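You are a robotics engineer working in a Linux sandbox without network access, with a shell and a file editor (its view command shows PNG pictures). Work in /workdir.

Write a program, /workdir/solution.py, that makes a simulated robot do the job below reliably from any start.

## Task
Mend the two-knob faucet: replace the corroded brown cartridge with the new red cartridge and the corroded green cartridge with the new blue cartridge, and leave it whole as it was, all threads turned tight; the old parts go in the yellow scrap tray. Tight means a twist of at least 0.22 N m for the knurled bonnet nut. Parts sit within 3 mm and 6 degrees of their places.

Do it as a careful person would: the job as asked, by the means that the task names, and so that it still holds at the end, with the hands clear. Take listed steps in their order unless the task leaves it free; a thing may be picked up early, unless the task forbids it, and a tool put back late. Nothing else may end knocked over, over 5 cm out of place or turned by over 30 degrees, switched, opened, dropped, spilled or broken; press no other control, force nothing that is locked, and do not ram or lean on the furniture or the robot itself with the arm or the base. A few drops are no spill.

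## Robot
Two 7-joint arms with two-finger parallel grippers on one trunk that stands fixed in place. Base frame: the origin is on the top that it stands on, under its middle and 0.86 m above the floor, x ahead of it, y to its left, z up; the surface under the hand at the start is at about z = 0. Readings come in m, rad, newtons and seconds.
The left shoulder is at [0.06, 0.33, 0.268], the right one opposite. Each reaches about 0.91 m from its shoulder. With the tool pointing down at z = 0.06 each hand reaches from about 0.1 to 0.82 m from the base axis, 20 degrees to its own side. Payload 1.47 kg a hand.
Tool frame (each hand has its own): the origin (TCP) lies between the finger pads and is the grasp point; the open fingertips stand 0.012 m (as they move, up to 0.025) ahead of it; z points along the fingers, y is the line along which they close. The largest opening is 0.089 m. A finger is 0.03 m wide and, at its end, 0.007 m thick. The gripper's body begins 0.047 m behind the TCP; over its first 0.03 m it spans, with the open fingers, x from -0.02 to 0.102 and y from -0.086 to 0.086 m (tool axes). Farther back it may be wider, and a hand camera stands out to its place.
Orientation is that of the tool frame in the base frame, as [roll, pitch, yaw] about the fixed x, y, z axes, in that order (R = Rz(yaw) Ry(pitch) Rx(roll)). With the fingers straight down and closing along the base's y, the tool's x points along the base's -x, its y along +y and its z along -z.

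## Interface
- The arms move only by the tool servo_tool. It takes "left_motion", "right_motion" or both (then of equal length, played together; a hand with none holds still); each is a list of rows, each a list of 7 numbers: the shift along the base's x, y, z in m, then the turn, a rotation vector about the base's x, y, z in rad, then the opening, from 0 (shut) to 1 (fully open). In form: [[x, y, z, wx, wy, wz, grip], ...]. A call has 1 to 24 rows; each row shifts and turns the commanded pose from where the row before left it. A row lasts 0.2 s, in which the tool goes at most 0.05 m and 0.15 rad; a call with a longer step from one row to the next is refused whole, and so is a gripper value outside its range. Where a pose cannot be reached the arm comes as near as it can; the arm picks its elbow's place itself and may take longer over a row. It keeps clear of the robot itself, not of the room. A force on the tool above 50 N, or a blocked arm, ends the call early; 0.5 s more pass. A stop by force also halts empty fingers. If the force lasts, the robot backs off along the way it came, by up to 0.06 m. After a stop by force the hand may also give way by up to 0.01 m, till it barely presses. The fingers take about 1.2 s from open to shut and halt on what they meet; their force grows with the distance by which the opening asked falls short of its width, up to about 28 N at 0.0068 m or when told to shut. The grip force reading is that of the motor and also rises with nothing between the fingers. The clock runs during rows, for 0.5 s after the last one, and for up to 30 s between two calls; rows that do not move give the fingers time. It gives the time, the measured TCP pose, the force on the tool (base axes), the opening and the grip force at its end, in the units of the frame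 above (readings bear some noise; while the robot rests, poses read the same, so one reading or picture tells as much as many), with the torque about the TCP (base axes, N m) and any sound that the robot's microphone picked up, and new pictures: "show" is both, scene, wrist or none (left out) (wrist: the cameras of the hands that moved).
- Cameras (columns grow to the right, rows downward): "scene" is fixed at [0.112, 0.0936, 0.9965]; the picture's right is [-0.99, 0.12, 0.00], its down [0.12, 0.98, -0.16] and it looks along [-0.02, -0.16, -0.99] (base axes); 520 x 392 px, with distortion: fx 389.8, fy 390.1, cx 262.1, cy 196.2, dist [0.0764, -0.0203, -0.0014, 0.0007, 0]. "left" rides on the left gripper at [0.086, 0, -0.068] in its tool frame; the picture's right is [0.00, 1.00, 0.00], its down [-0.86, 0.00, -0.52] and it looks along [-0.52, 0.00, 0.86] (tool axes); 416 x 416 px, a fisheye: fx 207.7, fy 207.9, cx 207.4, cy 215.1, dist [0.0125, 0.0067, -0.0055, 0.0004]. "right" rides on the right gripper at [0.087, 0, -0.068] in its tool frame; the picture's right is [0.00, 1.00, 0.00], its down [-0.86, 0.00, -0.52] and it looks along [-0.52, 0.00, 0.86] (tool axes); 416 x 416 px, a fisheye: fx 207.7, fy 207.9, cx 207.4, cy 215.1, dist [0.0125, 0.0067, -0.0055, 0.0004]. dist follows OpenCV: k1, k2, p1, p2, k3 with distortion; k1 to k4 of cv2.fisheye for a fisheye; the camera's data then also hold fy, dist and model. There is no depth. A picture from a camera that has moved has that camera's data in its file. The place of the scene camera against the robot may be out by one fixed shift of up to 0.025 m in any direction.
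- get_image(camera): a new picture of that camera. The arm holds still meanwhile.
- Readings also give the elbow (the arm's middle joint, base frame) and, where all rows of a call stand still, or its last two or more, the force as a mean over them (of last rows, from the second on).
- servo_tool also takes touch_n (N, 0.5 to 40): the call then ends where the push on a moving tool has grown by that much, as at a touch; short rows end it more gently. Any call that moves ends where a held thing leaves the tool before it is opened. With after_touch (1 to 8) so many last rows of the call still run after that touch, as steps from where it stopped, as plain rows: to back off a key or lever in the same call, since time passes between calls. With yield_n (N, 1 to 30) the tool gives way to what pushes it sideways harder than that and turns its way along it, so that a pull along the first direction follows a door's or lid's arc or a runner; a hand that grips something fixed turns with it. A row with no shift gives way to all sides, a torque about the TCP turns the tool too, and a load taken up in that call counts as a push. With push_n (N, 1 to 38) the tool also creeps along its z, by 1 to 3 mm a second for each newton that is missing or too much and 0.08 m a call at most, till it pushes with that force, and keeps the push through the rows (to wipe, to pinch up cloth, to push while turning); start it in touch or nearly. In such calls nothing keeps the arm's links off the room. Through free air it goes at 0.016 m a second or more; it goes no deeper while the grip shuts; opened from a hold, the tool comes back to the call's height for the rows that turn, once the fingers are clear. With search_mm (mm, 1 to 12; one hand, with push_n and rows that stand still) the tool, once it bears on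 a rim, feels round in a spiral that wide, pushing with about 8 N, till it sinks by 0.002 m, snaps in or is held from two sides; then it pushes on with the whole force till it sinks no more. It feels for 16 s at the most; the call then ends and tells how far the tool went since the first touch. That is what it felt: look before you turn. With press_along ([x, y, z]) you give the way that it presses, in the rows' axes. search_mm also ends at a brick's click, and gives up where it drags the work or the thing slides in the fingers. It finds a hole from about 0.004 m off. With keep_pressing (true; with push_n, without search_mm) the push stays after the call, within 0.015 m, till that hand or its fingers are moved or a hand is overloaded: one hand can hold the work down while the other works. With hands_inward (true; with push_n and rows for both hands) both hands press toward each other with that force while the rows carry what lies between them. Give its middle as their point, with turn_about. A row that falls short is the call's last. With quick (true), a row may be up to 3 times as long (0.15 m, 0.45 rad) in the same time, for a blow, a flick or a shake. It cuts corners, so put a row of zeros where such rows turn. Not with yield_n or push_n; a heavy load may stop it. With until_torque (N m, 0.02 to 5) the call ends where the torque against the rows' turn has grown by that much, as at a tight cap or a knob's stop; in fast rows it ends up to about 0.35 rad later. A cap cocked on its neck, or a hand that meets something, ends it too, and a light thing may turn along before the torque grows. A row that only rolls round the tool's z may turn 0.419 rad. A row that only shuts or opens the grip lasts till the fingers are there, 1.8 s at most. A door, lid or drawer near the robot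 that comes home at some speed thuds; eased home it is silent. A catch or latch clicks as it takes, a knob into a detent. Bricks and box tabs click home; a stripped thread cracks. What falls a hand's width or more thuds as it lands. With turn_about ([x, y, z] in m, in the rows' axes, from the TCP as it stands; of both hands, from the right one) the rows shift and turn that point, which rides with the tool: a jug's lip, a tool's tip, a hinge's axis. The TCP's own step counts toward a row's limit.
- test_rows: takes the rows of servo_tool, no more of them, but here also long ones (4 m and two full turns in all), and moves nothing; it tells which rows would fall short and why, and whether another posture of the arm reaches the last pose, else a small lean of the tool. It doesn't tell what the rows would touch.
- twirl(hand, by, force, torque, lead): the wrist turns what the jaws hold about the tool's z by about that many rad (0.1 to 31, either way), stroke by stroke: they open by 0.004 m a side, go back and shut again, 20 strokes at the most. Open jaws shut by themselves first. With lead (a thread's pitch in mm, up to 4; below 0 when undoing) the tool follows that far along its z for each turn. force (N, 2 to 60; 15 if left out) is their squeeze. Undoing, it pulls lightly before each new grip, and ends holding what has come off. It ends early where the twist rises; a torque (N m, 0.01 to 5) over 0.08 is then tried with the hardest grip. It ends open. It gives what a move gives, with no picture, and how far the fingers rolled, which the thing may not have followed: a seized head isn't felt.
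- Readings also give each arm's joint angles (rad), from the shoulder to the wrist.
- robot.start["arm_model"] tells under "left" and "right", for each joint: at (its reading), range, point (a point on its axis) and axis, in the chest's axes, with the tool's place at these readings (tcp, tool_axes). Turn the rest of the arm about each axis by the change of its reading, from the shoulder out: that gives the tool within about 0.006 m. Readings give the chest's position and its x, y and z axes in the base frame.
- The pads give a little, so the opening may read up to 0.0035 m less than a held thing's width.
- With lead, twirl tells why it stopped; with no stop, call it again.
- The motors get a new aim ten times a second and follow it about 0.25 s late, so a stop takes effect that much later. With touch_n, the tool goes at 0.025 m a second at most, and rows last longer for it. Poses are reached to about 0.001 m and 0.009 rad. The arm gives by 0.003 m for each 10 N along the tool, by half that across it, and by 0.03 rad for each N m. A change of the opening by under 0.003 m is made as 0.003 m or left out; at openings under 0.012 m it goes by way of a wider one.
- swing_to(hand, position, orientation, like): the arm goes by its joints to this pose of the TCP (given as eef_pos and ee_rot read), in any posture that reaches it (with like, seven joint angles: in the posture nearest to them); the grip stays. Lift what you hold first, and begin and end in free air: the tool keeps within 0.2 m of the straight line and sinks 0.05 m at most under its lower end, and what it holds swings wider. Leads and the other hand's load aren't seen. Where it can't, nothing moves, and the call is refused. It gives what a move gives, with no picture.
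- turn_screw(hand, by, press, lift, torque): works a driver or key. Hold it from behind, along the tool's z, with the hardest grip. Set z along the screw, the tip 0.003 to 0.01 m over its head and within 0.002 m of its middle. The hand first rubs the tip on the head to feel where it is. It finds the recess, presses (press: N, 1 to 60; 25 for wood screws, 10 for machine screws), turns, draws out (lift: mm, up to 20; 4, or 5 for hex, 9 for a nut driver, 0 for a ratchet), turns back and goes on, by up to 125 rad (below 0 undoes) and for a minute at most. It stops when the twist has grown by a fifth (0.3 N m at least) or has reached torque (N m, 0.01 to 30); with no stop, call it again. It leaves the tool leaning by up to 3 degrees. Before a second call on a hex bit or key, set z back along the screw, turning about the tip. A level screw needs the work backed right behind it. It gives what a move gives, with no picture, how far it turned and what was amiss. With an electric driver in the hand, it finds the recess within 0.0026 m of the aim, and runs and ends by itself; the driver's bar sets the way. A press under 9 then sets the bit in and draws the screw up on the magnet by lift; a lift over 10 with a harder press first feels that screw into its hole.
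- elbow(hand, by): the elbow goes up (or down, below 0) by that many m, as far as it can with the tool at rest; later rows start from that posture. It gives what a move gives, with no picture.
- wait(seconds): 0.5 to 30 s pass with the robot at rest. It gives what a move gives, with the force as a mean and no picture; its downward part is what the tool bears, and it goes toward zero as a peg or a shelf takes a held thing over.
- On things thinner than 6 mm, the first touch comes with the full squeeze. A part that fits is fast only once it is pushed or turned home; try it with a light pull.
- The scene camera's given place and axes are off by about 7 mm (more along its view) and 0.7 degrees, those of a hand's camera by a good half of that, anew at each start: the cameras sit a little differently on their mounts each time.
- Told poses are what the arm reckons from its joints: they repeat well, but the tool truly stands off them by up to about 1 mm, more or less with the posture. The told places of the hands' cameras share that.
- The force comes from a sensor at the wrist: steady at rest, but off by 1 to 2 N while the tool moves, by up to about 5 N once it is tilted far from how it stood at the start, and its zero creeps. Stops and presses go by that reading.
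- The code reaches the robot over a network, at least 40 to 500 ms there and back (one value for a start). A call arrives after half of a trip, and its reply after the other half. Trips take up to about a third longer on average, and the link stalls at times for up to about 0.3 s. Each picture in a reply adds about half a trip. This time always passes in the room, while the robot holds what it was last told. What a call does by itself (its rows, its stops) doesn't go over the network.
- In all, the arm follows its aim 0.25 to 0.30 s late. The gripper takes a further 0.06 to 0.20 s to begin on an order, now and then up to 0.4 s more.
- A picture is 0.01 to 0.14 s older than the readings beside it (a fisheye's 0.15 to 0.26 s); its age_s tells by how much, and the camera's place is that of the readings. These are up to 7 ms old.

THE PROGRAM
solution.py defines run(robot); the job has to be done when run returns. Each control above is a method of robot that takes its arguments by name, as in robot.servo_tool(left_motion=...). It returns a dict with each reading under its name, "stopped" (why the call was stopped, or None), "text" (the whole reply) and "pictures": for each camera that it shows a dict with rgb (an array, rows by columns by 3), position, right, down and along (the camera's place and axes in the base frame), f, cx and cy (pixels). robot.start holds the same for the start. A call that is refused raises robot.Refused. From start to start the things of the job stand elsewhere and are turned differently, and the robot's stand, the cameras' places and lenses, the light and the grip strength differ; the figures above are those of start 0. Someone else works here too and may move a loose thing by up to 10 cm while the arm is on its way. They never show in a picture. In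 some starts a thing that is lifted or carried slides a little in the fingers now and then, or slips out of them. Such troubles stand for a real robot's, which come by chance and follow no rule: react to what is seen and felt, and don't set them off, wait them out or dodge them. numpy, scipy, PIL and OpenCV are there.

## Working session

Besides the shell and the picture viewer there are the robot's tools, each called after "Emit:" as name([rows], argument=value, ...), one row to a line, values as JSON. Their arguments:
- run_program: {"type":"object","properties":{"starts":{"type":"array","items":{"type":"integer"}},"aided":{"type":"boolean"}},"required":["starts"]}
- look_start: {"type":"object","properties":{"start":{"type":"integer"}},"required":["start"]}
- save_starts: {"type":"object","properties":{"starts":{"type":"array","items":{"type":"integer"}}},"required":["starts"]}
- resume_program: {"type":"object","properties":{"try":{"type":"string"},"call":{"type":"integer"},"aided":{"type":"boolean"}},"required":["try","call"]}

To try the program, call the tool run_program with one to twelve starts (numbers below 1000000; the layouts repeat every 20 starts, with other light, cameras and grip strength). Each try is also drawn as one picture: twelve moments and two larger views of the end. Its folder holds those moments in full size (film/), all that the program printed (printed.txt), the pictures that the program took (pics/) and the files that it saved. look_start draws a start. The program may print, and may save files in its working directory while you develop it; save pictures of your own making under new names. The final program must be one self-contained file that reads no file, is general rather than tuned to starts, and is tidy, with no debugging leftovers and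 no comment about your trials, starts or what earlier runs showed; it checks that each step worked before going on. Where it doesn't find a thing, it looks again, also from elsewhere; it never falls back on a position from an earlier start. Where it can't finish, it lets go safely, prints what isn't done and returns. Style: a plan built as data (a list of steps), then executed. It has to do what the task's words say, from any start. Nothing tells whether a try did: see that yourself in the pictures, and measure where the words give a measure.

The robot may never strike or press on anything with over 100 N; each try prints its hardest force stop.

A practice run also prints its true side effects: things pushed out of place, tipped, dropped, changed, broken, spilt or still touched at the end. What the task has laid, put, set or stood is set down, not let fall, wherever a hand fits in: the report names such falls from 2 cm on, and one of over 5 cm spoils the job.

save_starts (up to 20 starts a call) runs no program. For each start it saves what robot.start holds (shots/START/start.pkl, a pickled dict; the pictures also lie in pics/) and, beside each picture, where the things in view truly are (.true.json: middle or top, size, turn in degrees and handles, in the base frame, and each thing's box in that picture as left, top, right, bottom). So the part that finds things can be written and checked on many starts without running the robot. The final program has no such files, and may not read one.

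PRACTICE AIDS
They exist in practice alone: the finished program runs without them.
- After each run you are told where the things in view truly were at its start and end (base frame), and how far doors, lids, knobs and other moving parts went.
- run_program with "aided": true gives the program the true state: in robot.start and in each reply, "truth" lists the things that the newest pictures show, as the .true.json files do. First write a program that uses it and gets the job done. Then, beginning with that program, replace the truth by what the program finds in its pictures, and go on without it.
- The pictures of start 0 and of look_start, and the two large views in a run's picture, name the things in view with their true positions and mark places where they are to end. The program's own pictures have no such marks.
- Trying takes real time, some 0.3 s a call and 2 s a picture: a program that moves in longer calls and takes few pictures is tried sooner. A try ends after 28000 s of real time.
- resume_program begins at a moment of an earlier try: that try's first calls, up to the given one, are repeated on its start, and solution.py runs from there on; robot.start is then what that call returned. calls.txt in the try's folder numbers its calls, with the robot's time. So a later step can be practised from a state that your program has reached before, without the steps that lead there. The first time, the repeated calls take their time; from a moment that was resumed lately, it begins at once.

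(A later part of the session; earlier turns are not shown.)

```bash
cd /workdir; wc -l src/*; cat src/1_core.py; cat src/4_motion.py
```

```text
  321 src/1_core.py
  138 src/2_view.py
  143 src/3_things.py
  184 src/4_motion.py
  302 src/5_find.py
  261 src/6_handle.py
  308 src/7_job.py
 1657 total
"""Mend a two-knob faucet: swap both cartridges and put everything back together."""
import heapq
import math
from collections import namedtuple
from contextlib import suppress

import cv2
import numpy as np
from scipy.optimize import least_squares, minimize
from scipy.spatial.transform import Rotation

FULL_GAP = 0.0887
STIFFNESS = 2400        # N for each m that the arm gives across the tool
AHEAD, LEFT, UP = np.eye(3)
DOWN = np.diag([-1.0, 1.0, -1.0])       # fingers down, closing along y, camera towards the robot


class Trouble(Exception):
    """A step did not work."""


class NoWay(Trouble):
    """No hand can get to a pose."""


class Bump(Trouble):
    """A hand or its load has met something where nothing was known to be."""


class Stuck(Trouble):
    """A part does not come off its seat."""


# ---------------------------------------------------------------- geometry

def vec(*values):
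    return np.array(values, float)


def unit(v):
    return np.asarray(v, float) / np.linalg.norm(v)


def turn(axis, angle):
    """The rotation matrix about a unit axis."""
    x, y, z = axis
    k = np.array([[0, -z, y], [z, 0, -x], [-y, x, 0]], float)
    return np.eye(3) + math.sin(angle) * k + (1 - math.cos(angle)) * (k @ k)


def rotvec(matrix):
    return Rotation.from_matrix(matrix).as_rotvec()


def spun(vector):
    return Rotation.from_rotvec(vector).as_matrix()


def angle_between(one, other):
    return math.acos(np.clip((np.trace(one @ other.T) - 1) / 2, -1, 1))


def down(yaw):
    """Fingers straight down, turned by yaw about the vertical."""
    return turn(UP, yaw) @ DOWN


def levelled(rot):
    """The fingers-down axes nearest to these."""
    return down(math.atan2(-rot[0, 1], rot[1, 1]))


def around(count):
    return np.linspace(-math.pi, math.pi, count, endpoint=False)


def at_height(point, z):
    return vec(point[0], point[1], z)


def apart(one, other):
    """The level distance between two points."""
    return math.hypot(one[0] - other[0], one[1] - other[1])


class Pose(namedtuple("Pose", "pos rot")):
    """A place and axes."""

    def __call__(self, points):
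        return np.asarray(points, float) @ self.rot.T + self.pos

    def __matmul__(self, other):
        return Pose(self(other.pos), self.rot @ other.rot)

    def inverse(self):
        return Pose(-self.pos @ self.rot, self.rot.T)

    def raised(self, by):
        return Pose(self.pos + by * UP, self.rot)

    @property
    def tilt(self):
        return math.acos(np.clip(self.rot[2, 2], -1, 1))


def upright(pos, yaw=0.0):
    return Pose(np.array(pos, float), turn(UP, yaw))


def drum(radius, low, high, x=0.0, y=0.0):
    """Points on the rims of an upright cylinder."""
    return np.array([(x + radius * math.cos(a), y + radius * math.sin(a), z) for z in {low, high} for a in around(20)])


def block(*spans, pitch=0.015):
    """A lattice of points that fills a box, given by its spans along x, y and z."""
    steps = [np.linspace(low, high, math.ceil(abs(high - low) / pitch) + 1) for low, high in spans]
    return np.stack(np.meshgrid(*steps), -1).reshape(-1, 3)


# ---------------------------------------------------------------- kinematics

class Chain:
    """Forward and inverse kinematics of one arm."""

    def __init__(self, model, chest):
        self.at = np.array(model["at"])
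        self.low, self.high = np.array(model["range"]).T
        self.points = np.array(model["point"]) + chest
        self.axes = np.array([unit(a) for a in model["axis"]])
        self.tcp = np.array(model["tcp"]) + chest
        self.rot = Rotation.from_matrix(np.array(model["tool_axes"]).T).as_matrix()

    def forward(self, q):
        """The tool's pose, and each joint's point and axis."""
        rot, shift = np.eye(3), np.zeros(3)
        points, axes = np.empty((7, 3)), np.empty((7, 3))
        for i in range(7):
            points[i], axes[i] = rot @ self.points[i] + shift, rot @ self.axes[i]
            step = turn(axes[i], q[i] - self.at[i])
            rot, shift = step @ rot, step @ (shift - points[i]) + points[i]
        return Pose(rot @ self.tcp + shift, rot @ self.rot), points, axes

    def solve(self, pose, q, rounds):
        """Joint angles near q that give this pose, or None."""
        for _ in range(rounds):
            now, points, axes = self.forward(q)
            error = np.concatenate([pose.pos - now.pos, 0.25 * rotvec(pose.rot @ now.rot.T)])
            size = np.linalg.norm(error)
            if size < 1e-3:
                return q
            jac = np.vstack([np.cross(axes, now.pos - points).T, 0.25 * axes.T])
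            step = jac.T @ np.linalg.solve(jac @ jac.T + 2e-4 * np.eye(6), error * min(1.0, 0.12 / size))
            q = np.clip(q + step, self.low + 0.04, self.high - 0.04)
        return None

    def margin(self, q):
        """How far the joints are from their stops."""
        return float(np.min(np.minimum(q - self.low, self.high - q)))

    def posture(self, pose):
        """The plain elbow-up posture for a pose, or None."""
        wrist = pose((0, 0, -0.25)) - self.points[0]
        q = vec(math.atan2(wrist[1], wrist[0]) * self.axes[0][2], -0.3, 0, 2.1, 0, 1.3, 0)
        now, _, axes = self.forward(q)
        twist = Rotation.from_matrix(pose.rot @ now.rot.T).as_quat()
        q[6] = (2 * math.atan2(twist[:3] @ axes[6], twist[3]) + math.pi) % math.tau - math.pi
        return self.solve(pose, np.clip(q, self.low + 0.05, self.high - 0.05), rounds=30)


# ---------------------------------------------------------------- the arms

def tip_reach(gap):
    """How far the fingertips stand ahead of the TCP at this opening."""
    return math.sqrt(0.055 ** 2 - (gap / 2 - 0.009) ** 2) - 0.030


HOUSING = np.vstack([block((-0.02, 0.02), (-0.04, 0.04), (-0.047, -0.047)),
                     block((-0.0375, 0.0375), (-0.05, 0.05), (-0.18, -0.062)),
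                     block((-0.055, 0.055), (-0.055, 0.055), (-0.31, -0.18), pitch=0.03),
                     block((0.05, 0.102), (-0.016, 0.016), (-0.1, -0.05))])


def hand_points(gap):
    """Points that fill the hand at this opening, in the tool's axes."""
    widths = ((0.0, 0.007), (0.015, 0.008), (0.03, 0.014), (0.045, 0.028), (0.06, 0.042))
    fingers = [block((-0.015, 0.015), (side * gap / 2, side * (gap / 2 + width)), [tip_reach(gap) - back] * 2)
               for side in (-1, 1) for back, width in widths]
    return np.vstack([HOUSING, *fingers])


class Arm:
    """One arm: its readings, the pose that it was last told, and its moves."""

    def __init__(self, robot, readings, side):
        self.robot, self.readings, self.side = robot, readings, side
        self.sign = 1 if side == "left" else -1
        self.chain = Chain(readings["arm_model"][side], np.array(readings["chest position"]))
        self.aim, self.asked_gap = self.pose, min(self.gap, FULL_GAP)
        self.camera_error, self.camera_gains = np.zeros(6), np.ones(3)
        self.load = self.load_pose = self.load_gap = None
        self.resting = False

    pos = property(lambda self: np.array(self.readings[self.side + "_eef_pos"]))
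    rot = property(lambda self: Rotation.from_euler("xyz", self.readings[self.side + "_ee_rot"]).as_matrix())
    pose = property(lambda self: Pose(self.pos, self.rot))
    force = property(lambda self: np.array(self.readings[self.side + "_wrist_force"]))
    torque = property(lambda self: np.array(self.readings[self.side + "_ft_torque"]))
    gap = property(lambda self: self.readings[self.side + "_finger_gap"])
    joints = property(lambda self: np.array(self.readings[self.side + "_joint angles"]))

    def call(self, control, **arguments):
        reply = getattr(self.robot, control)(**arguments)
        self.readings.update(reply)
        return reply

    def play(self, rows, **options):
        """Run rows of shifts and turns; keep track of the pose that they ask for; stop where the robot does."""
        self.resting = False
        for first in range(0, len(rows), 24):
            part = [[*map(float, row), self.asked_gap / FULL_GAP] for row in rows[first:first + 24]]
            reply = self.call("servo_tool", **{self.side + "_motion": part}, **options)
            ended = reply["stopped"] or "out of reach" in reply["text"]
            for row in np.array(part):
                self.aim = Pose(self.aim.pos + row[:3], spun(row[3:6]) @ self.aim.rot)
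            astray = np.linalg.norm(self.pos - self.aim.pos) > 0.006 and np.linalg.norm(self.force) < 3
            if ended or astray or "yield_n" in options or "push_n" in options:
                self.aim = self.pose
            if ended:
                break
        return reply

    def steps_to(self, poses):
        """The shifts and turns that lead from the pose last told through these."""
        return [np.concatenate([goal.pos - last.pos, rotvec(goal.rot @ last.rot.T)])
                for last, goal in zip([self.aim, *poses], poses)]

    def path(self, poses, step=0.045, **options):
        """Go in straight lines through these poses."""
        rows = []
        for leg in self.steps_to(poses):
            count = max(1, math.ceil(np.linalg.norm(leg[:3]) / step), math.ceil(np.linalg.norm(leg[3:]) / 0.145))
            rows += [leg / count] * count
        return self.play(rows, **options)

    def move(self, pose, **options):
        return self.path([pose], **options)

    def rise(self, by, **options):
        return self.move(self.aim.raised(by), **options)

    def trim(self):
        """Make up for what the tool stands off the pose that it was told."""
        aim = self.aim
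        for _ in range(2):
            off = np.concatenate([aim.pos - self.pos, rotvec(aim.rot @ self.rot.T)])
            if np.linalg.norm(off[:3]) > 0.0005 or np.linalg.norm(off[3:]) > 0.008:
                self.play([0.8 * off])
        self.aim = aim

    def roll(self, angle, rise=0.0, **options):
        """Turn about the vertical with the fingers pointing down."""
        count = max(1, math.ceil(abs(angle) / 0.4))
        return self.play([vec(0, 0, rise, 0, 0, angle) / count] * count, **options)

    def wind_back(self, way):
        """Roll the wrist to where a stroke in this direction has the most room."""
        self.roll(-2.7 * way - self.sign * self.joints[6])

    def stay(self, rows, **options):
        return self.play(np.zeros((rows, 6)), **options)

    def jaws(self, gap, **options):
        self.asked_gap = gap
        return self.stay(1, **options)

    def prepare_jaws(self, gap):
        """Narrow the opening at once, or widen it during the next move."""
        self.asked_gap = gap
        if gap < self.gap - 0.003:
            self.stay(1)

    def slide(self, by, most):
        """Go up or down till there or till the force reaches a limit, and ease off; give what the robot told.

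        The arm turns a load along the tool into one across it, which would cock a part in its bore,
        so it goes in short steps and gives way to the sides at each.
        """
        goal, told = self.pos[2] + by, ""
        for _ in range(40):
            if abs(self.force[2]) > most or (goal - self.pos[2]) * by <= 0:
                break
            told += self.play([vec(*self.force[:2] / STIFFNESS, math.copysign(0.0025, by), 0, 0, 0)])["text"]
        if np.linalg.norm(self.force) > 3:
            self.move(self.pose, step=0.004)
        return told

    def bear_down(self, force):
        """Go on down from a touch till the hand presses with this force, and stay so."""
        for _ in range(8):
            if self.force[2] < force:
                self.rise(-0.0015)

    def body(self):
        """Points that fill the hand and its load, in the tool's axes."""
        hand = hand_points(max(self.gap, self.asked_gap))
        return np.vstack([hand, self.load_pose(self.load.points)]) if self.load else hand

    def can_pass(self, poses):
        """Ask the robot whether these poses are in reach, one after the other."""
        rows = [[*map(float, leg), self.asked_gap / FULL_GAP] for leg in self.steps_to(poses)]
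        try:
            return "fall short" not in self.robot.test_rows(**{self.side + "_motion": rows})["text"]
        except self.robot.Refused:
            return False

    def view(self):
        """A picture from the hand's camera, once the hand is still."""
        self.call("wait", seconds=0.5)
        picture = self.call("get_image", camera=self.side)["pictures"][self.side]
        return View(picture, self.rot, self.camera_error, self.camera_gains)


# ---------------------------------------------------------------- moving among the things

Option = namedtuple("Option", "arm pose cost", defaults=[0.0])


class Bench:
    """Knows where the things are, and moves the hands so that they keep clear of them."""

    def __init__(self, robot):
        self.robot, self.readings = robot, dict(robot.start)
        self.arms = [Arm(robot, self.readings, side) for side in ("right", "left")]
        self.faucet, self.keep_out, self.bumps = None, [], []
        parts = [Part("cover", cover(), 0, "seat"), Part("tray", tray())]
        for (colour, side), old in zip(SIDES.items(), ("brown", "green")):
            parts += [Part(f"{colour} knob", knob(colour), side, "seat"), Part(f"{colour} nut", nut(), side, "seat"),
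                      Part(f"{old} cartridge", cartridge(old, True), side, "seat"),
                      Part(f"{colour} cartridge", cartridge(colour, False), side)]
        self.parts = {part.name: part for part in parts}

    def seat(self, part):
        """The pose of a part when it is fitted."""
        return self.faucet @ upright((0, part.side * VALVE, part.kind.seat))

    def set_faucet(self, pose):
        """Note where the faucet stands; what is fitted to it goes along."""
        self.faucet = pose
        for part in self.parts.values():
            if part.place == "seat":
                part.pose = self.seat(part)

    def set_room(self, pose):
        """Note where the faucet stands at first, and with it the room that is left to its neighbours."""
        self.set_faucet(pose)
        self.keep_out = list(map(pose, KEEP_OUT))

    def solids(self, but=()):
        """The shapes of the faucet and of the parts whose places are known."""
        return [*map(self.faucet, FIXTURE), *(part.pose(solid) for part in self.parts.values() for solid in part.kind.solids
                                              if part.place in ("seat", "bench") and part not in but)]

    def cover_room(self):
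        """The shapes of the cover as it sits on the faucet."""
        cover = self.parts["cover"]
        return list(map(self.seat(cover), cover.kind.solids))

    def relief(self, but=()):
        return Relief(TRUNK + (self.keep_out + self.solids(but) if self.faucet else UNSEEN))

    def other(self, arm):
        return self.arms[arm is self.arms[0]]

    def strain(self, arm, pose, hand, relief):
        """How awkward a pose is; infinite where the arm cannot take it or would touch something."""
        points = pose(hand)
        if relief.room(points, 0.0025) < 0.001:
            return math.inf
        posture = arm.chain.posture(pose)
        if posture is None or arm.chain.margin(posture) < 0.1:
            return math.inf
        forearm = np.linspace(*arm.chain.forward(posture)[1][[3, 5]], 10)
        if np.any(forearm[:, 2] < np.minimum(relief.under(forearm, 0.07), TALLEST) + 0.07):
            return math.inf
        cramped = sum(relief.room(points, margin) < 0.001 for margin in (0.005, 0.01, 0.015))
        stretched = max(0.0, apart(pose.pos, arm.chain.points[0]) - 0.45)
        crossed = max(0.0, 0.24 - apart(pose((0, 0, -0.25)), self.other(arm).chain.points[0]))
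        return 4 * max(0.0, 0.5 - arm.chain.margin(posture)) + 0.5 * cramped + 10 * stretched + 50 * crossed

    def route(self, arm, corners, goal, roll, relief):
        """Poses that lead by way of the corners to the goal, over everything; a load stays as low as it can."""
        body, floor = arm.body(), 0.0 if arm.load else TALLEST
        start, spin = arm.aim, rotvec(goal.rot @ turn(UP, -roll) @ arm.aim.rot.T)
        sweep = np.linalg.norm(spin + roll * start.rot[:, 2])
        stops = [(start.pos, 0), *zip(corners, (0, 1)), (goal.pos, 1)]
        samples = [(start.pos, 0)]
        for (here, begun), (there, ended) in zip(stops, stops[1:]):
            count = 3 * max(1, math.ceil(apart(here, there) / 0.04), math.ceil((ended - begun) * sweep / 0.135))
            samples += [(here + (there - here) * k / count, begun + (ended - begun) * k / count)
                        for k in range(1, count + 1)]
        poses = [Pose(pos, spun(share * spin) @ start.rot @ turn(UP, share * roll)) for pos, share in samples]
        ends = [min(apart(pose.pos, end.pos) + 0.1 * angle_between(pose.rot, end.rot) for end in (start, goal))
                for pose in poses]
        need = np.array([pose.pos[2] + max(0.0, 0.012 - relief.room(pose(body), min(0.0125, 0.002 + 0.2 * way)),
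                                           floor - pose(body)[:, 2].min()) for pose, way in zip(poses, ends)])
        if need.max() > 0.6:
            return None
        need = np.array([need[max(0, k - 2):k + 3].max() for k in range(0, len(poses), 3)])
        need = np.minimum(np.maximum.accumulate(need), np.maximum.accumulate(need[::-1])[::-1])
        return [Pose(at_height(pose.pos, z), pose.rot) for pose, z in zip(poses[::3], need)] + [goal]

    def travel(self, arm, goal, then=()):
        """Go to a pose from which the poses in then are in reach; False, without a move, where there is no way."""
        posture = arm.chain.posture(goal)
        if posture is None:
            return False
        self.raise_elbow(arm)
        relief, roll = self.relief(), -arm.sign * (posture[6] - arm.joints[6])
        out = [vec(max(pos[0], 0.26), *pos[1:]) for pos in (arm.aim.pos, goal.pos)]
        for corners in ([], out, [out[0], out[0]], [out[1], out[1]]):
            poses = self.route(arm, corners, goal, roll, relief)
            if poses and arm.can_pass([*poses[:-1][::max(2, math.ceil(len(poses) / 18))], goal, *then]):
                self.follow(arm, poses)
                return True
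        return False

    def follow(self, arm, poses):
        """Go through these poses; come down among the things by feel, as one of them may have been moved."""
        body = arm.body()
        split = next((k for k, (last, pose) in enumerate(zip([arm.aim, *poses], poses))
                      if pose.pos[2] < last.pos[2] - 0.001 and pose(body)[:, 2].min() < TALLEST - 0.001), len(poses))
        for stretch, options in ((poses[:split], {}), (poses[split:], {"touch_n": 8})):
            if stretch:
                stopped = arm.path(stretch, **options)["stopped"]
                self.check_load(arm)
                if stopped:
                    raise self.bump(arm, f"the {arm.side} hand was stopped on its way")
                if np.linalg.norm(arm.pos - stretch[-1].pos) > 0.01 or angle_between(arm.rot, stretch[-1].rot) > 0.06:
                    raise Trouble(f"the {arm.side} hand did not get through")

    def bump(self, arm, text):
        """Note where a hand has met something; give the trouble to raise."""
        self.bumps.append(arm.pos)
        return Bump(text)

    def check_load(self, arm):
        """Make sure that the hand still holds its part."""
        part = arm.load
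        if part and arm.gap < arm.load_gap - 0.004:
            if part.kind.name == "cartridge" and arm.gap > 0.005:
                arm.load_pose, arm.load_gap = arm.load_pose @ upright((0, 0, -0.016)), arm.gap
                raise Trouble(f"the {part.name} slid down to a thinner part")
            part.pose, part.place, arm.load = arm.pose @ arm.load_pose, None, None
            if apart(part.pose.pos, self.seat(part).pos) < 0.006:
                part.pose, part.place = self.seat(part), "seat"
            raise Trouble(f"the {part.name} slipped out of the fingers")

    def raise_elbow(self, arm):
        """Bring a sunken elbow back up."""
        posture = arm.chain.posture(arm.pose)
        if posture is not None:
            sunk = arm.chain.forward(posture)[1][3, 2] - arm.readings[arm.side + "_elbow"][2]
            if sunk > 0.06:
                with suppress(self.robot.Refused):
                    arm.call("elbow", hand=arm.side, by=float(sunk))

    def reach(self, options, hover=0.0, gap=None, but=()):
        """Bring a hand over the least awkward of these poses, the other hand out of its way; give that option."""
        relief, hands = self.relief(but), {arm: hand_points(arm.gap if gap is None else gap) for arm in self.arms}
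        queue = [(option.cost + 0.15 * angle_between(option.pose.rot, option.arm.aim.rot) + 0.6 * option.arm.resting,
                  index, False) for index, option in enumerate(options)]
        heapq.heapify(queue)
        while queue and queue[0][0] < math.inf:
            cost, index, weighed = heapq.heappop(queue)
            option = options[index]
            if not weighed:
                cost += self.strain(option.arm, option.pose, hands[option.arm], relief)
                heapq.heappush(queue, (cost, index, True))
                continue
            self.rest(self.other(option.arm))
            if gap is not None and not option.arm.load:
                option.arm.prepare_jaws(gap)
            if self.travel(option.arm, option.pose.raised(hover), [option.pose]):
                return option
        raise NoWay("no hand finds a way there")

    def rest(self, arm):
        """Take a hand out to its side."""
        arm.resting = arm.resting or any(self.travel(arm, Pose(vec(0.26, arm.sign * 0.57, 0.3), down(arm.sign * yaw)))
                                         for yaw in (1.4, 2.2, -2.6))

    def look(self, pos, yaw=0.0, arms=None):
        """A view from a hand at about this place, turned by about this yaw."""
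        busy = [arm for arm in self.arms if arm.load]
        shifts = ((0, 0, 0), (0, 0, 0.06), (0.08, 0, 0.06), (-0.08, 0, 0.12))
        options = [Option(arm, Pose(pos + shift, down(yaw + off)), abs(off) + 12 * np.linalg.norm(shift))
                   for arm in busy or arms or self.arms for shift in shifts for off in around(8)]
        return self.unlabelled(self.reach(options).arm.view())

    def unlabelled(self, view):
        """The view, with the board's paper label not taken for chrome."""
        if self.faucet:
            view.blank("chrome", self.faucet(LABEL))
        return view
```

```bash
cd /workdir; cat src/6_handle.py
```

```text
# ---------------------------------------------------------------- taking up and putting down

HOVER = 0.045           # how high a hand waits over a grip
SLACK = 0.003           # the fingertips may meet the surface this much before the part that they set down

# Grips across a round part that lies: the hand's slant towards the part's top, its roll, and a cost.
# The steeply slanted ones can stand it up at once; the others can only lay it down somewhere handier.
SIDE_GRIPS = [(slant, roll, 1.2 - slant if slant > least else 8) for roll, least in ((math.pi, 0.42), (0, 0.92))
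              for slant in np.arange(-0.95, 1.2, 0.1)]
TURNING_GRIPS = (0.55, math.pi), (1.05, 0)      # these suit a part both when it lies and when it stands


def side_grip(part, slant, roll):
    """The tool's pose in the axes of a lying part, with the fingertips just clear of the surface."""
    rot = turn(LEFT, slant - math.pi / 2) @ down(roll)
    tips = vec(part.radius - 0.0025 - 0.015 * abs(math.sin(slant)), 0, 0.0045 + 0.015 * math.cos(slant))
    return Pose(tips - 0.025 * rot[:, 2], rot)


def top_grip(part, yaw):
    return Pose(part.kind.grip, down(yaw))


def release_gap(arm):
    """The opening at which a hand lets go of its part."""
    return max(arm.load.kind.opening, arm.load_gap + 0.01)


class Handler(Finder):
    """Takes parts up and puts them down."""

    def grips(self, part, hands=None):
        """The ways to take a part as it stands or lies; hands holds a cost for each hand."""
        if part.kind.name == "cover":
            grips = [(part.pose @ Pose(part.kind.grip, turn(LEFT, slant) @ down(yaw)), 0)
                     for slant in ((0, 0.35, 0.7) if part.lies else (0,)) for yaw in (0, math.pi)]
        elif part.pose.tilt > 2.4:
            grips = [(upright(part.pose(part.height * UP), yaw) @ side_grip(part, *grip), 0)
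                     for yaw in around(12) for grip in TURNING_GRIPS]
        elif part.lies:
            axes = Pose(part.pose.pos, lean(part.pose.tilt, part.heading))
            grips = [(axes @ side_grip(part, slant, roll), cost) for slant, roll, cost in SIDE_GRIPS]
        else:
            grips = [(part.pose @ top_grip(part, yaw), 4 * (part.kind.name == "knob") * abs(math.cos(yaw)))
                     for yaw in around(24)]
        return [Option(arm, pose, cost + (hands[arm] if hands else 0) + 4 * (arm is part.balked))
                for arm in self.arms for pose, cost in grips]

    def edge_grips(self, part):
        """Ways to take a round part that is up against something: if it lies by its ends, and a little off centre."""
        if abs(part.pose.tilt - math.pi / 2) < 0.25:
            tips = part.pose(part.height / 2 * UP) - (part.radius - 0.003) * UP
            poses = [Pose(tips + tip_reach(part.height) * UP, down(part.heading + side * math.pi / 2)) for side in (1, -1)]
        else:
            poses = [part.pose @ top_grip(part, yaw) for yaw in around(12) if part.kind.name == "cartridge" and not part.lies]
        return [Option(arm, pose @ upright(shift * AHEAD), 200 * abs(shift))
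                for arm in self.arms for pose in poses for shift in (0, 0.009, -0.009)]

    def hands_for(self, part, places, but):
        """For each hand, how awkward it would be to stand a part at the handiest of these places."""
        relief, hand = self.relief(but), hand_points(part.kind.opening)
        return {arm: min(20, *(cost + self.strain(arm, pose @ top_grip(part, yaw), hand, relief)
                               for pose, cost in places for yaw in around(4))) for arm in self.arms}

    def lower_around(self, arm, part, pose):
        """Lower the open fingers to a pose round a part."""
        arm.move(Pose(at_height(pose.pos, min(arm.aim.pos[2], pose.pos[2] + HOVER)), pose.rot))
        arm.trim()
        if arm.move(pose, touch_n=5)["stopped"]:
            if arm.pos[2] > pose.pos[2] + 0.004:
                raise self.bump(arm, f"the fingers met something on their way round the {part.name}")
            arm.rise(0.0015)
        else:
            arm.trim()

    def shut_on(self, arm, part, width=None):
        """Shut the jaws, and check that the part is between them."""
        arm.jaws(0)
        excess = arm.gap - (width or part.kind.width)
        if abs(excess) > 0.0065:
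            if excess < 0:
                part.place = None
            raise Trouble(f"the jaws did not close on the {part.name}")

    def hold(self, arm, part):
        """Note that a part now rides with the hand, midway between the jaws."""
        pose = arm.pose.inverse() @ part.pose
        across = pose(part.points)[:, 1]
        arm.load, arm.load_gap = part, arm.gap
        arm.load_pose = Pose(pose.pos - (across.min() + across.max()) / 2 * LEFT, pose.rot)
        part.place, part.misses = "hand", 0

    def lift(self, arm, by, **options):
        arm.rise(by, **options)
        self.check_load(arm)

    def holder_of(self, part):
        return next((arm for arm in self.arms if arm.load is part), None)

    def approach(self, part, hands):
        """Bring a hand over a loose part, with narrower jaws or another grip where it is hemmed in.

        Give the option taken, and the width that the jaws will meet.
        """
        width = max(part.kind.width, 0.0205 * part.lies)
        ways = [(self.grips(part, hands), width, part.kind.opening),
                (self.grips(part, hands), width, (part.kind.opening + width) / 2),
                (self.edge_grips(part), *((part.height, part.height + 0.014) if part.lies else (width, width + 0.012)))]
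        for options, width, opening in ways[::-1] if part.misses > 2 else ways:
            with suppress(NoWay):
                return self.reach(options, HOVER, opening, but=[part]), width
        raise NoWay(f"no hand gets at the {part.name}")

    def take_up(self, part, hands=None):
        """Take a loose part up, wherever it has got to; give the hand that holds it.

        Glare can hide a part from the hand that hovers over it, so it is enough that it is found again in its place.
        """
        doubted = None
        for _ in range(4):
            if part.place is None:
                self.locate(part)
            (arm, pose, _), width = self.approach(part, hands)
            grip, part.place = part.pose.inverse() @ pose, None
            if self.confirm(arm, part) or (doubted and apart(doubted.pos, part.pose.pos) < 0.008):
                part.misses += 1
                self.lower_around(arm, part, part.pose @ grip)
                self.shut_on(arm, part, width)
                self.hold(arm, part)
                self.lift(arm, 0.02, step=0.01)
                return arm
            doubted = part.pose
        raise Trouble(f"the {part.name} is not where it was seen")

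    def pick(self, part, hands=None):
        """Take a loose part up; where no hand gets at it, first put its neighbours somewhere else."""
        with suppress(NoWay):
            return self.take_up(part, hands)
        loose = [other for other in self.parts.values() if other is not part and other.place == "bench"
                 and other.kind.name != "tray" and not self.in_tray(other.pose.pos)]
        for other in sorted(loose, key=lambda other: apart(other.pose.pos, part.pose.pos)):
            if apart(other.pose.pos, part.pose.pos) < 0.15:
                with suppress(NoWay):
                    self.take_up(other)
                self.park(other, away_from=[part.pose.pos])
                with suppress(NoWay):
                    return self.take_up(part, hands)
        raise NoWay(f"no hand gets at the {part.name}")

    def spots(self, part, away_from):
        """Poses at which a part could stand free on the board or the table, with their costs, best first."""
        relief = Relief(TRUNK + self.keep_out + self.solids(but=[part]) + self.cover_room())
        clearance = cv2.distanceTransform((relief.grids[0] < 0.02).astype(np.uint8), cv2.DIST_L2, 5) * relief.CELL
        is_cover = part.kind.name == "cover"
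        base = block((-0.036, 0.036), (-0.086, 0.086), (0, 0)) if is_cover else disc(part.radius + 0.012, 0)
        grid = self.faucet(block((-0.2, 0.08), (-0.44, 0.28), (0, 0), pitch=0.01))
        spots = []
        for yaw in around(4) if is_cover else (0,):
            rot = self.faucet.rot @ turn(UP, yaw)
            ground = relief.under(grid[:, None] + base @ rot.T)
            cells = relief.cells(grid[:, None] + part.points @ rot.T)
            for pos, heights, room in zip(grid, ground, clearance[cells[..., 1], cells[..., 0]].min(1)):
                if np.ptp(heights) == 0 and room > 0.012:
                    cost = (40 * max(0, 0.06 - room) + 20 * max(0, 0.23 - pos[0]) + 0.3 * abs(yaw)
                            + 3 * apart(pos, self.seat(part).pos) + (heights[0] == 0 and not is_cover)
                            + sum(3 for point in away_from if apart(pos, point) < 0.12)
                            + sum(3 for point in self.bumps if apart(pos, point) < 0.06))
                    spots.append((Pose(at_height(pos, heights[0]), rot), cost))
        chosen = []
        for pose, cost in sorted(spots, key=lambda spot: spot[1]):
            if len(chosen) < 30 and all(apart(pose.pos, other.pos) > 0.035 or pose.rot is not other.rot
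                                        for other, _ in chosen):
                chosen.append((pose, cost))
        return chosen

    def lying_places(self, arm, spots):
        """Poses in which the held part could lie at these spots so that it is easy to stand up, with their costs."""
        part, fingers = arm.load, arm.load_pose.rot[2]
        relief, hand = self.relief(), hand_points(part.kind.opening)
        hand_on_top = upright((0, 0, 0), -math.atan2(fingers[1], fingers[0]))
        label = Relief([self.faucet(LABEL)])
        for spot, cost in spots:
            for heading in around(8):
                pose = Pose(spot.pos, lean(math.pi / 2, heading)) @ upright((-part.radius, 0, -0.0135))
                if relief.room(pose(part.points) + 0.001 * UP, 0.01) > 0:
                    later = min(self.strain(next_arm, pose @ side_grip(part, *grip), hand, relief)
                                for next_arm in self.arms for grip in TURNING_GRIPS)
                    yield pose @ hand_on_top, 20 + cost + min(later, 20) + 3 * bool(label.under(spot.pos, 0.02))

    def carry(self, arm, places, hover, but=()):
        """Bring the held part over the handiest of these poses; give the tool's pose for it."""
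        options = [Option(arm, pose.raised(SLACK) @ arm.load_pose.inverse(), cost) for pose, cost in places]
        try:
            return self.reach(options, hover - SLACK, release_gap(arm), but).pose.raised(-SLACK)
        except NoWay:
            arm.load.balked = arm
            raise

    def set_down(self, arm, pose):
        """Lower the held part till it stands, and let go of it."""
        part = arm.load
        touched = arm.path([pose.raised(0.02), pose.raised(-0.03)], touch_n=2.5)["stopped"]
        self.check_load(arm)
        if not touched or arm.pos[2] > pose.pos[2] + 0.014:
            raise self.bump(arm, f"the {part.name} did not come down on the surface")
        part.pose = Pose(at_height(arm.pos, pose.pos[2]), pose.rot) @ arm.load_pose
        self.let_go(arm, "bench")

    def let_go(self, arm, place):
        """Open the jaws and rise clear of the part."""
        arm.jaws(release_gap(arm))
        arm.load.place, arm.load = place, None
        arm.rise(HOVER, step=0.02)

    def park(self, part, away_from=()):
        """Stand a part that is in a hand at a free spot, or find one that has got lost."""
        if part.place == "hand":
            arm, spots = self.holder_of(part), self.spots(part, away_from)
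            if part.kind.name == "cover":
                places = spots
            else:
                places = [(spot @ upright((0, 0, 0), yaw), cost) for spot, cost in spots for yaw in around(12)]
                places += self.lying_places(arm, spots) if part.lies else []
            try:
                pose = self.carry(arm, places, 0.025)
            except NoWay:
                if not part.lies:
                    raise
                pose = self.carry(arm, [(part.pose, 0)], 0.025)
            self.set_down(arm, pose)
            if not self.confirm(arm, part):
                part.place = None
        if part.place is None:
            self.locate(part)

    def stand_up(self, part):
        """Get a loose part to stand on its foot, where a hand can take it from above."""
        self.park(part)
        tried = []
        while part.lies:
            if len(tried) == 6:
                raise Trouble(f"the {part.name} does not stay upright")
            tried.append(part.pose.pos)
            self.pick(part)
            self.park(part, away_from=tried[1:])

    def back_off(self):
        """After trouble, bring both hands up into free air; one that holds nothing loose opens first."""
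        for arm in self.arms:
            with suppress(Trouble):
                self.check_load(arm)
            if arm.pos[2] < 0.17:
                if not arm.load and arm.asked_gap == 0 and arm.gap > 0.005:
                    arm.jaws(min(FULL_GAP, arm.gap + 0.012))
                if arm.load and apart(arm.pos, self.faucet.pos) < 0.07:
                    arm.slide(0.03, 20)
                arm.move(Pose(at_height(arm.pos, 0.18), arm.aim.rot), step=0.02)
            if not arm.load:
                arm.prepare_jaws(FULL_GAP)
```

```bash
cd /workdir; cat src/7_job.py
```

```text
# ---------------------------------------------------------------- the work on the faucet

STROKE = 5.2            # rad that the wrist turns a nut with one grip
LEAD = 0.00024          # m that a nut moves for each rad
TIGHT = 0.36            # N m at the wrist, well over the 0.22 that are asked


class Plumber(Handler):
    """The steps of the job; each can be begun again from whatever state a failed attempt has left."""

    def take_hold(self, part, hands=None):
        """Grip a part on its seat; give the hand."""
        arm, pose, _ = self.reach(self.grips(part, hands), HOVER, part.kind.opening, but=self.fitted(part))
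        self.lower_around(arm, part, pose)
        self.shut_on(arm, part)
        return arm

    def fitted(self, part):
        """A part, with those on its valve that lie between the fingers when it is gripped."""
        return [part] + [other for other in self.parts.values()
                         if other.side == part.side and other.place == "seat" and other.kind.name == "cartridge"]

    def hold_board(self, arm):
        """Poise a hand over its own side of the faucet: over the knob, or else astride the bare stem."""
        on_knob = self.parts["red knob" if arm.sign > 0 else "blue knob"].place == "seat"
        rot = self.faucet.rot @ turn(AHEAD, -arm.sign * 0.45) @ down(-arm.sign * math.pi / 2)
        spot = self.faucet((0, arm.sign * VALVE, 0.122) if on_knob else (0, arm.sign * (VALVE + 0.004), 0.089))
        pose = Pose(spot - rot @ (0.015, 0, 0.025), rot)
        self.rest(self.other(arm))
        arm.prepare_jaws(0.0 if on_knob else 0.022)
        if not self.travel(arm, pose.raised(0.035), [pose]):
            raise NoWay("no hand finds a way to hold the faucet down")
        arm.move(pose.raised(0.006), touch_n=5)

    def pull_off(self, part):
        """Pull a knob or a stuck cartridge off while the other hand holds the faucet down."""
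        self.sight_faucet()
        arm = self.arms[part.side > 0]
        helper, grip = self.other(arm), top_grip(part, -arm.sign * math.pi / 2)
        self.hold_board(helper)
        arm.prepare_jaws(part.kind.opening)
        if not self.travel(arm, (part.pose @ grip).raised(HOVER), [part.pose @ grip]):
            raise NoWay(f"no hand finds a way to the {part.name}")
        self.lower_around(arm, part, part.pose @ grip)
        try:
            if not helper.rise(-0.025, touch_n=3)["stopped"]:
                raise Trouble("the helping hand did not find the faucet")
            helper.bear_down(14)
            self.shut_on(arm, part)
            self.hold(arm, part)
            self.draw(arm, 42)
        finally:
            helper.path([helper.pose.raised(0.04), Pose(helper.pos + (0, helper.sign * 0.15, 0.1), helper.aim.rot)])

    def draw(self, arm, most):
        """Draw the held part straight up off its seat, with no more than this force."""
        part, seated = arm.load, arm.pos[2]
        arm.slide(0.048, most)
        if arm.gap > 0.005 and (arm.pos[2] < seated + 0.044 or arm.force[2] < -6):
            arm.slide(seated - arm.pos[2], 20)
            self.leave_seated(arm)
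            raise Stuck(f"the {part.name} does not come off")
        self.check_load(arm)

    def lift_cover(self, cover):
        arm = self.take_hold(cover)
        self.hold(arm, cover)
        self.lift(arm, 0.08, step=0.012)

    def unscrew(self, nut):
        """Undo a nut stroke by stroke, till a light tug shows that it is free, and lift it over the stem."""
        self.sight_faucet()
        arm = self.take_hold(nut)
        for stroke in range(8):
            self.regrip(arm, nut, 1, min(stroke * STROKE * LEAD, 0.005))
            arm.roll(STROKE, 1.4 * STROKE * LEAD)
            arm.rise(0.003)
            if arm.force[2] > -2.5:
                nut.pose = upright(at_height(arm.pos, arm.pos[2] - nut.kind.grip[2]))
                self.hold(arm, nut)
                return self.lift(arm, 0.05, step=0.012)
        raise Trouble(f"the {nut.name} does not come off")

    def regrip(self, arm, nut, way, height):
        """Open, wind the wrist back for a stroke in this direction, and grip the nut at a height above its seat."""
        pos = self.seat(nut)(nut.kind.grip) + (height - 0.0015) * UP
        arm.jaws(nut.kind.opening)
        arm.move(Pose(pos, levelled(arm.aim.rot)))
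        arm.wind_back(way)
        arm.trim()
        self.shut_on(arm, nut)

    def pull_cartridge(self, cartridge, hands=None):
        """Draw a cartridge out; call on the other hand if the faucet would rise with it."""
        self.sight_faucet()
        arm = self.take_hold(cartridge, hands)
        self.hold(arm, cartridge)
        try:
            self.draw(arm, 13)
        except Stuck:
            self.pull_off(cartridge)

    def take_off(self, part):
        """Take a part off the faucet and stand it aside."""
        if part.place == "seat":
            {"knob": self.pull_off, "cover": self.lift_cover, "nut": self.unscrew,
             "cartridge": self.pull_cartridge}[part.kind.name](part)
        self.park(part)

    def scrapped(self):
        """The parts that are in the tray."""
        return [part for part in self.parts.values() if part.place == "bench" and part.kind.name != "tray"
                and self.in_tray(part.pose(part.points.mean(0)))]

    def tray_places(self):
        """The poses in which a cartridge can stand in the tray; those that are taken have an infinite cost."""
        tray, taken = self.parts["tray"], [part.pose(part.points.mean(0)) for part in self.scrapped()]
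        spots = [tray.pose((x, y, TRAY_FLOOR)) for x in (-0.012, 0.012) for y in (-0.027, 0.027)]
        return [(upright(spot, yaw), sum(math.inf for other in taken if apart(spot, other) < 0.035))
                for spot in spots for yaw in around(12)]

    def scrap(self, old):
        """Draw an old cartridge out and stand it in the tray."""
        tray = self.parts["tray"]
        self.park(tray)
        hands = self.hands_for(old, self.tray_places(), but=[tray])
        if old.place == "seat":
            self.pull_cartridge(old, hands)
        else:
            self.park(old)
            if old in self.scrapped():
                return
            self.stand_up(old)
            self.pick(old, hands)
        arm, contents = self.holder_of(old), self.scrapped()
        pose = tray.pose.inverse() @ self.carry(arm, self.tray_places(), 0.08, but=[tray])
        if not self.confirm(arm, tray):
            for part in (tray, *contents):
                self.locate(part)
            pose = tray.pose.inverse() @ self.carry(arm, self.tray_places(), 0.08, but=[tray])
        self.set_down(arm, tray.pose @ pose)
        if not self.confirm(arm, old):
            self.locate(old)
        if old not in self.scrapped():
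            raise Trouble(f"the {old.name} is not in the tray")

    def bring(self, part, yaws, hover):
        """Fetch a loose part and hold it over its seat; give the hand and its pose once the part is down."""
        self.stand_up(part)
        self.sight_faucet()
        places = [(self.seat(part) @ upright((0, 0, 0), yaw), cost) for yaw, cost in yaws]
        arm = self.pick(part, self.hands_for(part, places, but=self.fitted(part)))
        return arm, self.carry(arm, places, hover, but=self.fitted(part))

    def feel_in(self, arm, pose, within, slack=0.0):
        """Lower the held part, feeling for the way in, till it is within this much of its seat, or nearly."""
        arm.trim()
        arm.move(pose.raised(-0.004), touch_n=2.5)
        for _ in range(2):
            self.check_load(arm)
            if arm.pos[2] > pose.pos[2] + within:
                arm.stay(3, push_n=8, search_mm=3)
        self.check_load(arm)
        if arm.pos[2] > pose.pos[2] + within + slack:
            raise Trouble(f"the {arm.load.name} does not go onto its seat")

    def leave_seated(self, arm):
        arm.load.pose = self.seat(arm.load)
        self.let_go(arm, "seat")

    def press(self, part):
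        """Press on a seated part's top with shut fingers; give how far it then stands proud, and what was heard."""
        top = self.seat(part)((0, 0, part.height + tip_reach(0)))
        options = [Option(arm, Pose(top, down(yaw))) for arm in self.arms for yaw in around(12)]
        arm, pose, _ = self.reach(options, 0.03, 0.0, but=[part])
        arm.trim()
        arm.move(pose.raised(-0.006), touch_n=3)
        heard = arm.slide(-0.02, 35)
        proud = arm.pos[2] - pose.pos[2]
        arm.move(pose.raised(0.04))
        return proud, heard

    def insert(self, new):
        """Put a new cartridge into its valve and press it home."""
        if new.place != "seat":
            arm, pose = self.bring(new, [(yaw, 0) for yaw in around(12)], 0.04)
            self.feel_in(arm, pose, 0.023)
            arm.slide(pose.pos[2] - 0.002 - arm.pos[2], 28)
            self.leave_seated(arm)
        if abs(self.press(new)[0]) > 0.002:
            self.take_off(new)
            raise Trouble(f"the {new.name} does not sit home")

    def screw_on(self, nut):
        """Set a nut on its thread, run it down and turn it tight.

        A nut on its head looks much like an upright one, so one that takes no thread is turned over.
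        """
        self.take_off(nut)
        arm, pose = self.bring(nut, [(yaw, 0) for yaw in around(12)], 0.062)
        arm.wind_back(-1)
        pose = Pose(self.seat(nut).pos - arm.aim.rot @ arm.load_pose.pos, arm.aim.rot)
        arm.move(Pose(at_height(pose.pos, arm.aim.pos[2]), pose.rot))
        self.feel_in(arm, pose, 0.006, slack=0.012)
        arm.load, nut.place, nut.pose = None, "seat", self.seat(nut)
        for stroke in range(7):
            if stroke or arm.sign * arm.joints[6] < 2.5:
                self.regrip(arm, nut, -1, max(0.004 - stroke * STROKE * LEAD, 0))
            if "torque" in (arm.roll(-STROKE, until_torque=0.15, push_n=3)["stopped"] or ""):
                break
        if stroke < 2:
            raise Trouble(f"the {nut.name} jams before it is down")
        twist = self.tighten(arm, nut)
        arm.jaws(nut.kind.opening)
        arm.rise(0.06, step=0.02)
        if twist < 0.1:
            self.take_off(nut)
            nut.pose = nut.pose @ Pose(nut.height * UP, turn(AHEAD, math.pi))
        if twist < 0.3:
            raise Trouble(f"the {nut.name} does not get tight")

    def tighten(self, arm, nut):
        """Turn a run-down nut in small steps; give the greatest twist that it took."""
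        self.regrip(arm, nut, -1, -0.001)
        twist = 0.0
        for _ in range(40):
            arm.roll(-0.03)
            twist = max(twist, arm.torque[2])
            if twist >= TIGHT:
                break
        return twist

    def fit_cover(self, cover):
        """Lower the cover over the stems, and centre it in its play."""
        self.take_off(cover)
        arm, pose = self.bring(cover, [(0, 0)], 0.082)
        self.feel_in(arm, pose, 0.003)
        arm.move(Pose(at_height(pose.pos, arm.pos[2] + 0.0005), pose.rot), touch_n=4)
        self.leave_seated(arm)

    def fit_knob(self, knob):
        """Set a knob on its stem and press it till it snaps on."""
        if knob.place != "seat":
            arm, pose = self.bring(knob, [(yaw, 4 * abs(yaw)) for yaw in around(24)], 0.036)
            self.feel_in(arm, pose, 0.012)
            self.leave_seated(arm)
        proud, heard = self.press(knob)
        if abs(proud) > 0.002 or not ("snap" in heard or self.is_fast(knob)):
            self.take_off(knob)
            raise Trouble(f"the {knob.name} does not snap on")

    def is_fast(self, knob):
        """Try a seated knob with a light pull."""
        arm = self.take_hold(knob)
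        before = arm.force[2]
        arm.rise(0.002)
        pull = before - arm.force[2]
        arm.rise(-0.002)
        arm.jaws(knob.kind.opening)
        arm.rise(HOVER, step=0.02)
        return pull > 2

    def withdraw(self):
        """Put down what a hand still holds, and take the hands away."""
        for arm in self.arms:
            if arm.load:
                self.park(arm.load)
        for arm in self.arms:
            self.rest(arm)


PLAN = [
    ("survey",),
    ("stand_up", "red cartridge"), ("stand_up", "blue cartridge"),
    ("take_off", "blue knob"), ("take_off", "red knob"), ("take_off", "cover"),
    ("take_off", "red nut"), ("scrap", "brown cartridge"), ("insert", "red cartridge"), ("screw_on", "red nut"),
    ("take_off", "blue nut"), ("scrap", "green cartridge"), ("insert", "blue cartridge"), ("screw_on", "blue nut"),
    ("fit_cover", "cover"), ("fit_knob", "red knob"), ("fit_knob", "blue knob"),
    ("sight_faucet",), ("withdraw",),
]
ATTEMPTS = 7


def attempt(plumber, action, *names):
    """Do one step, backing off and beginning it again after trouble; tell whether it got done."""
    for _ in range(ATTEMPTS):
        try:
            getattr(plumber, action)(*(plumber.parts[name] for name in names))
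            return True
        except (Trouble, plumber.robot.Refused) as trouble:
            print(f"{action} {' '.join(names)}: {trouble}")
            with suppress(Trouble, plumber.robot.Refused):
                plumber.back_off()
                if isinstance(trouble, Bump):
                    plumber.look_round()
    return False


def run(robot):
    plumber = Plumber(robot)
    for done, step in enumerate(PLAN):
        if not attempt(plumber, *step):
            attempt(plumber, "withdraw")
            print("Not done:", "; ".join(" ".join(step) for step in PLAN[done:]))
            return
    print("The faucet is mended.")
```

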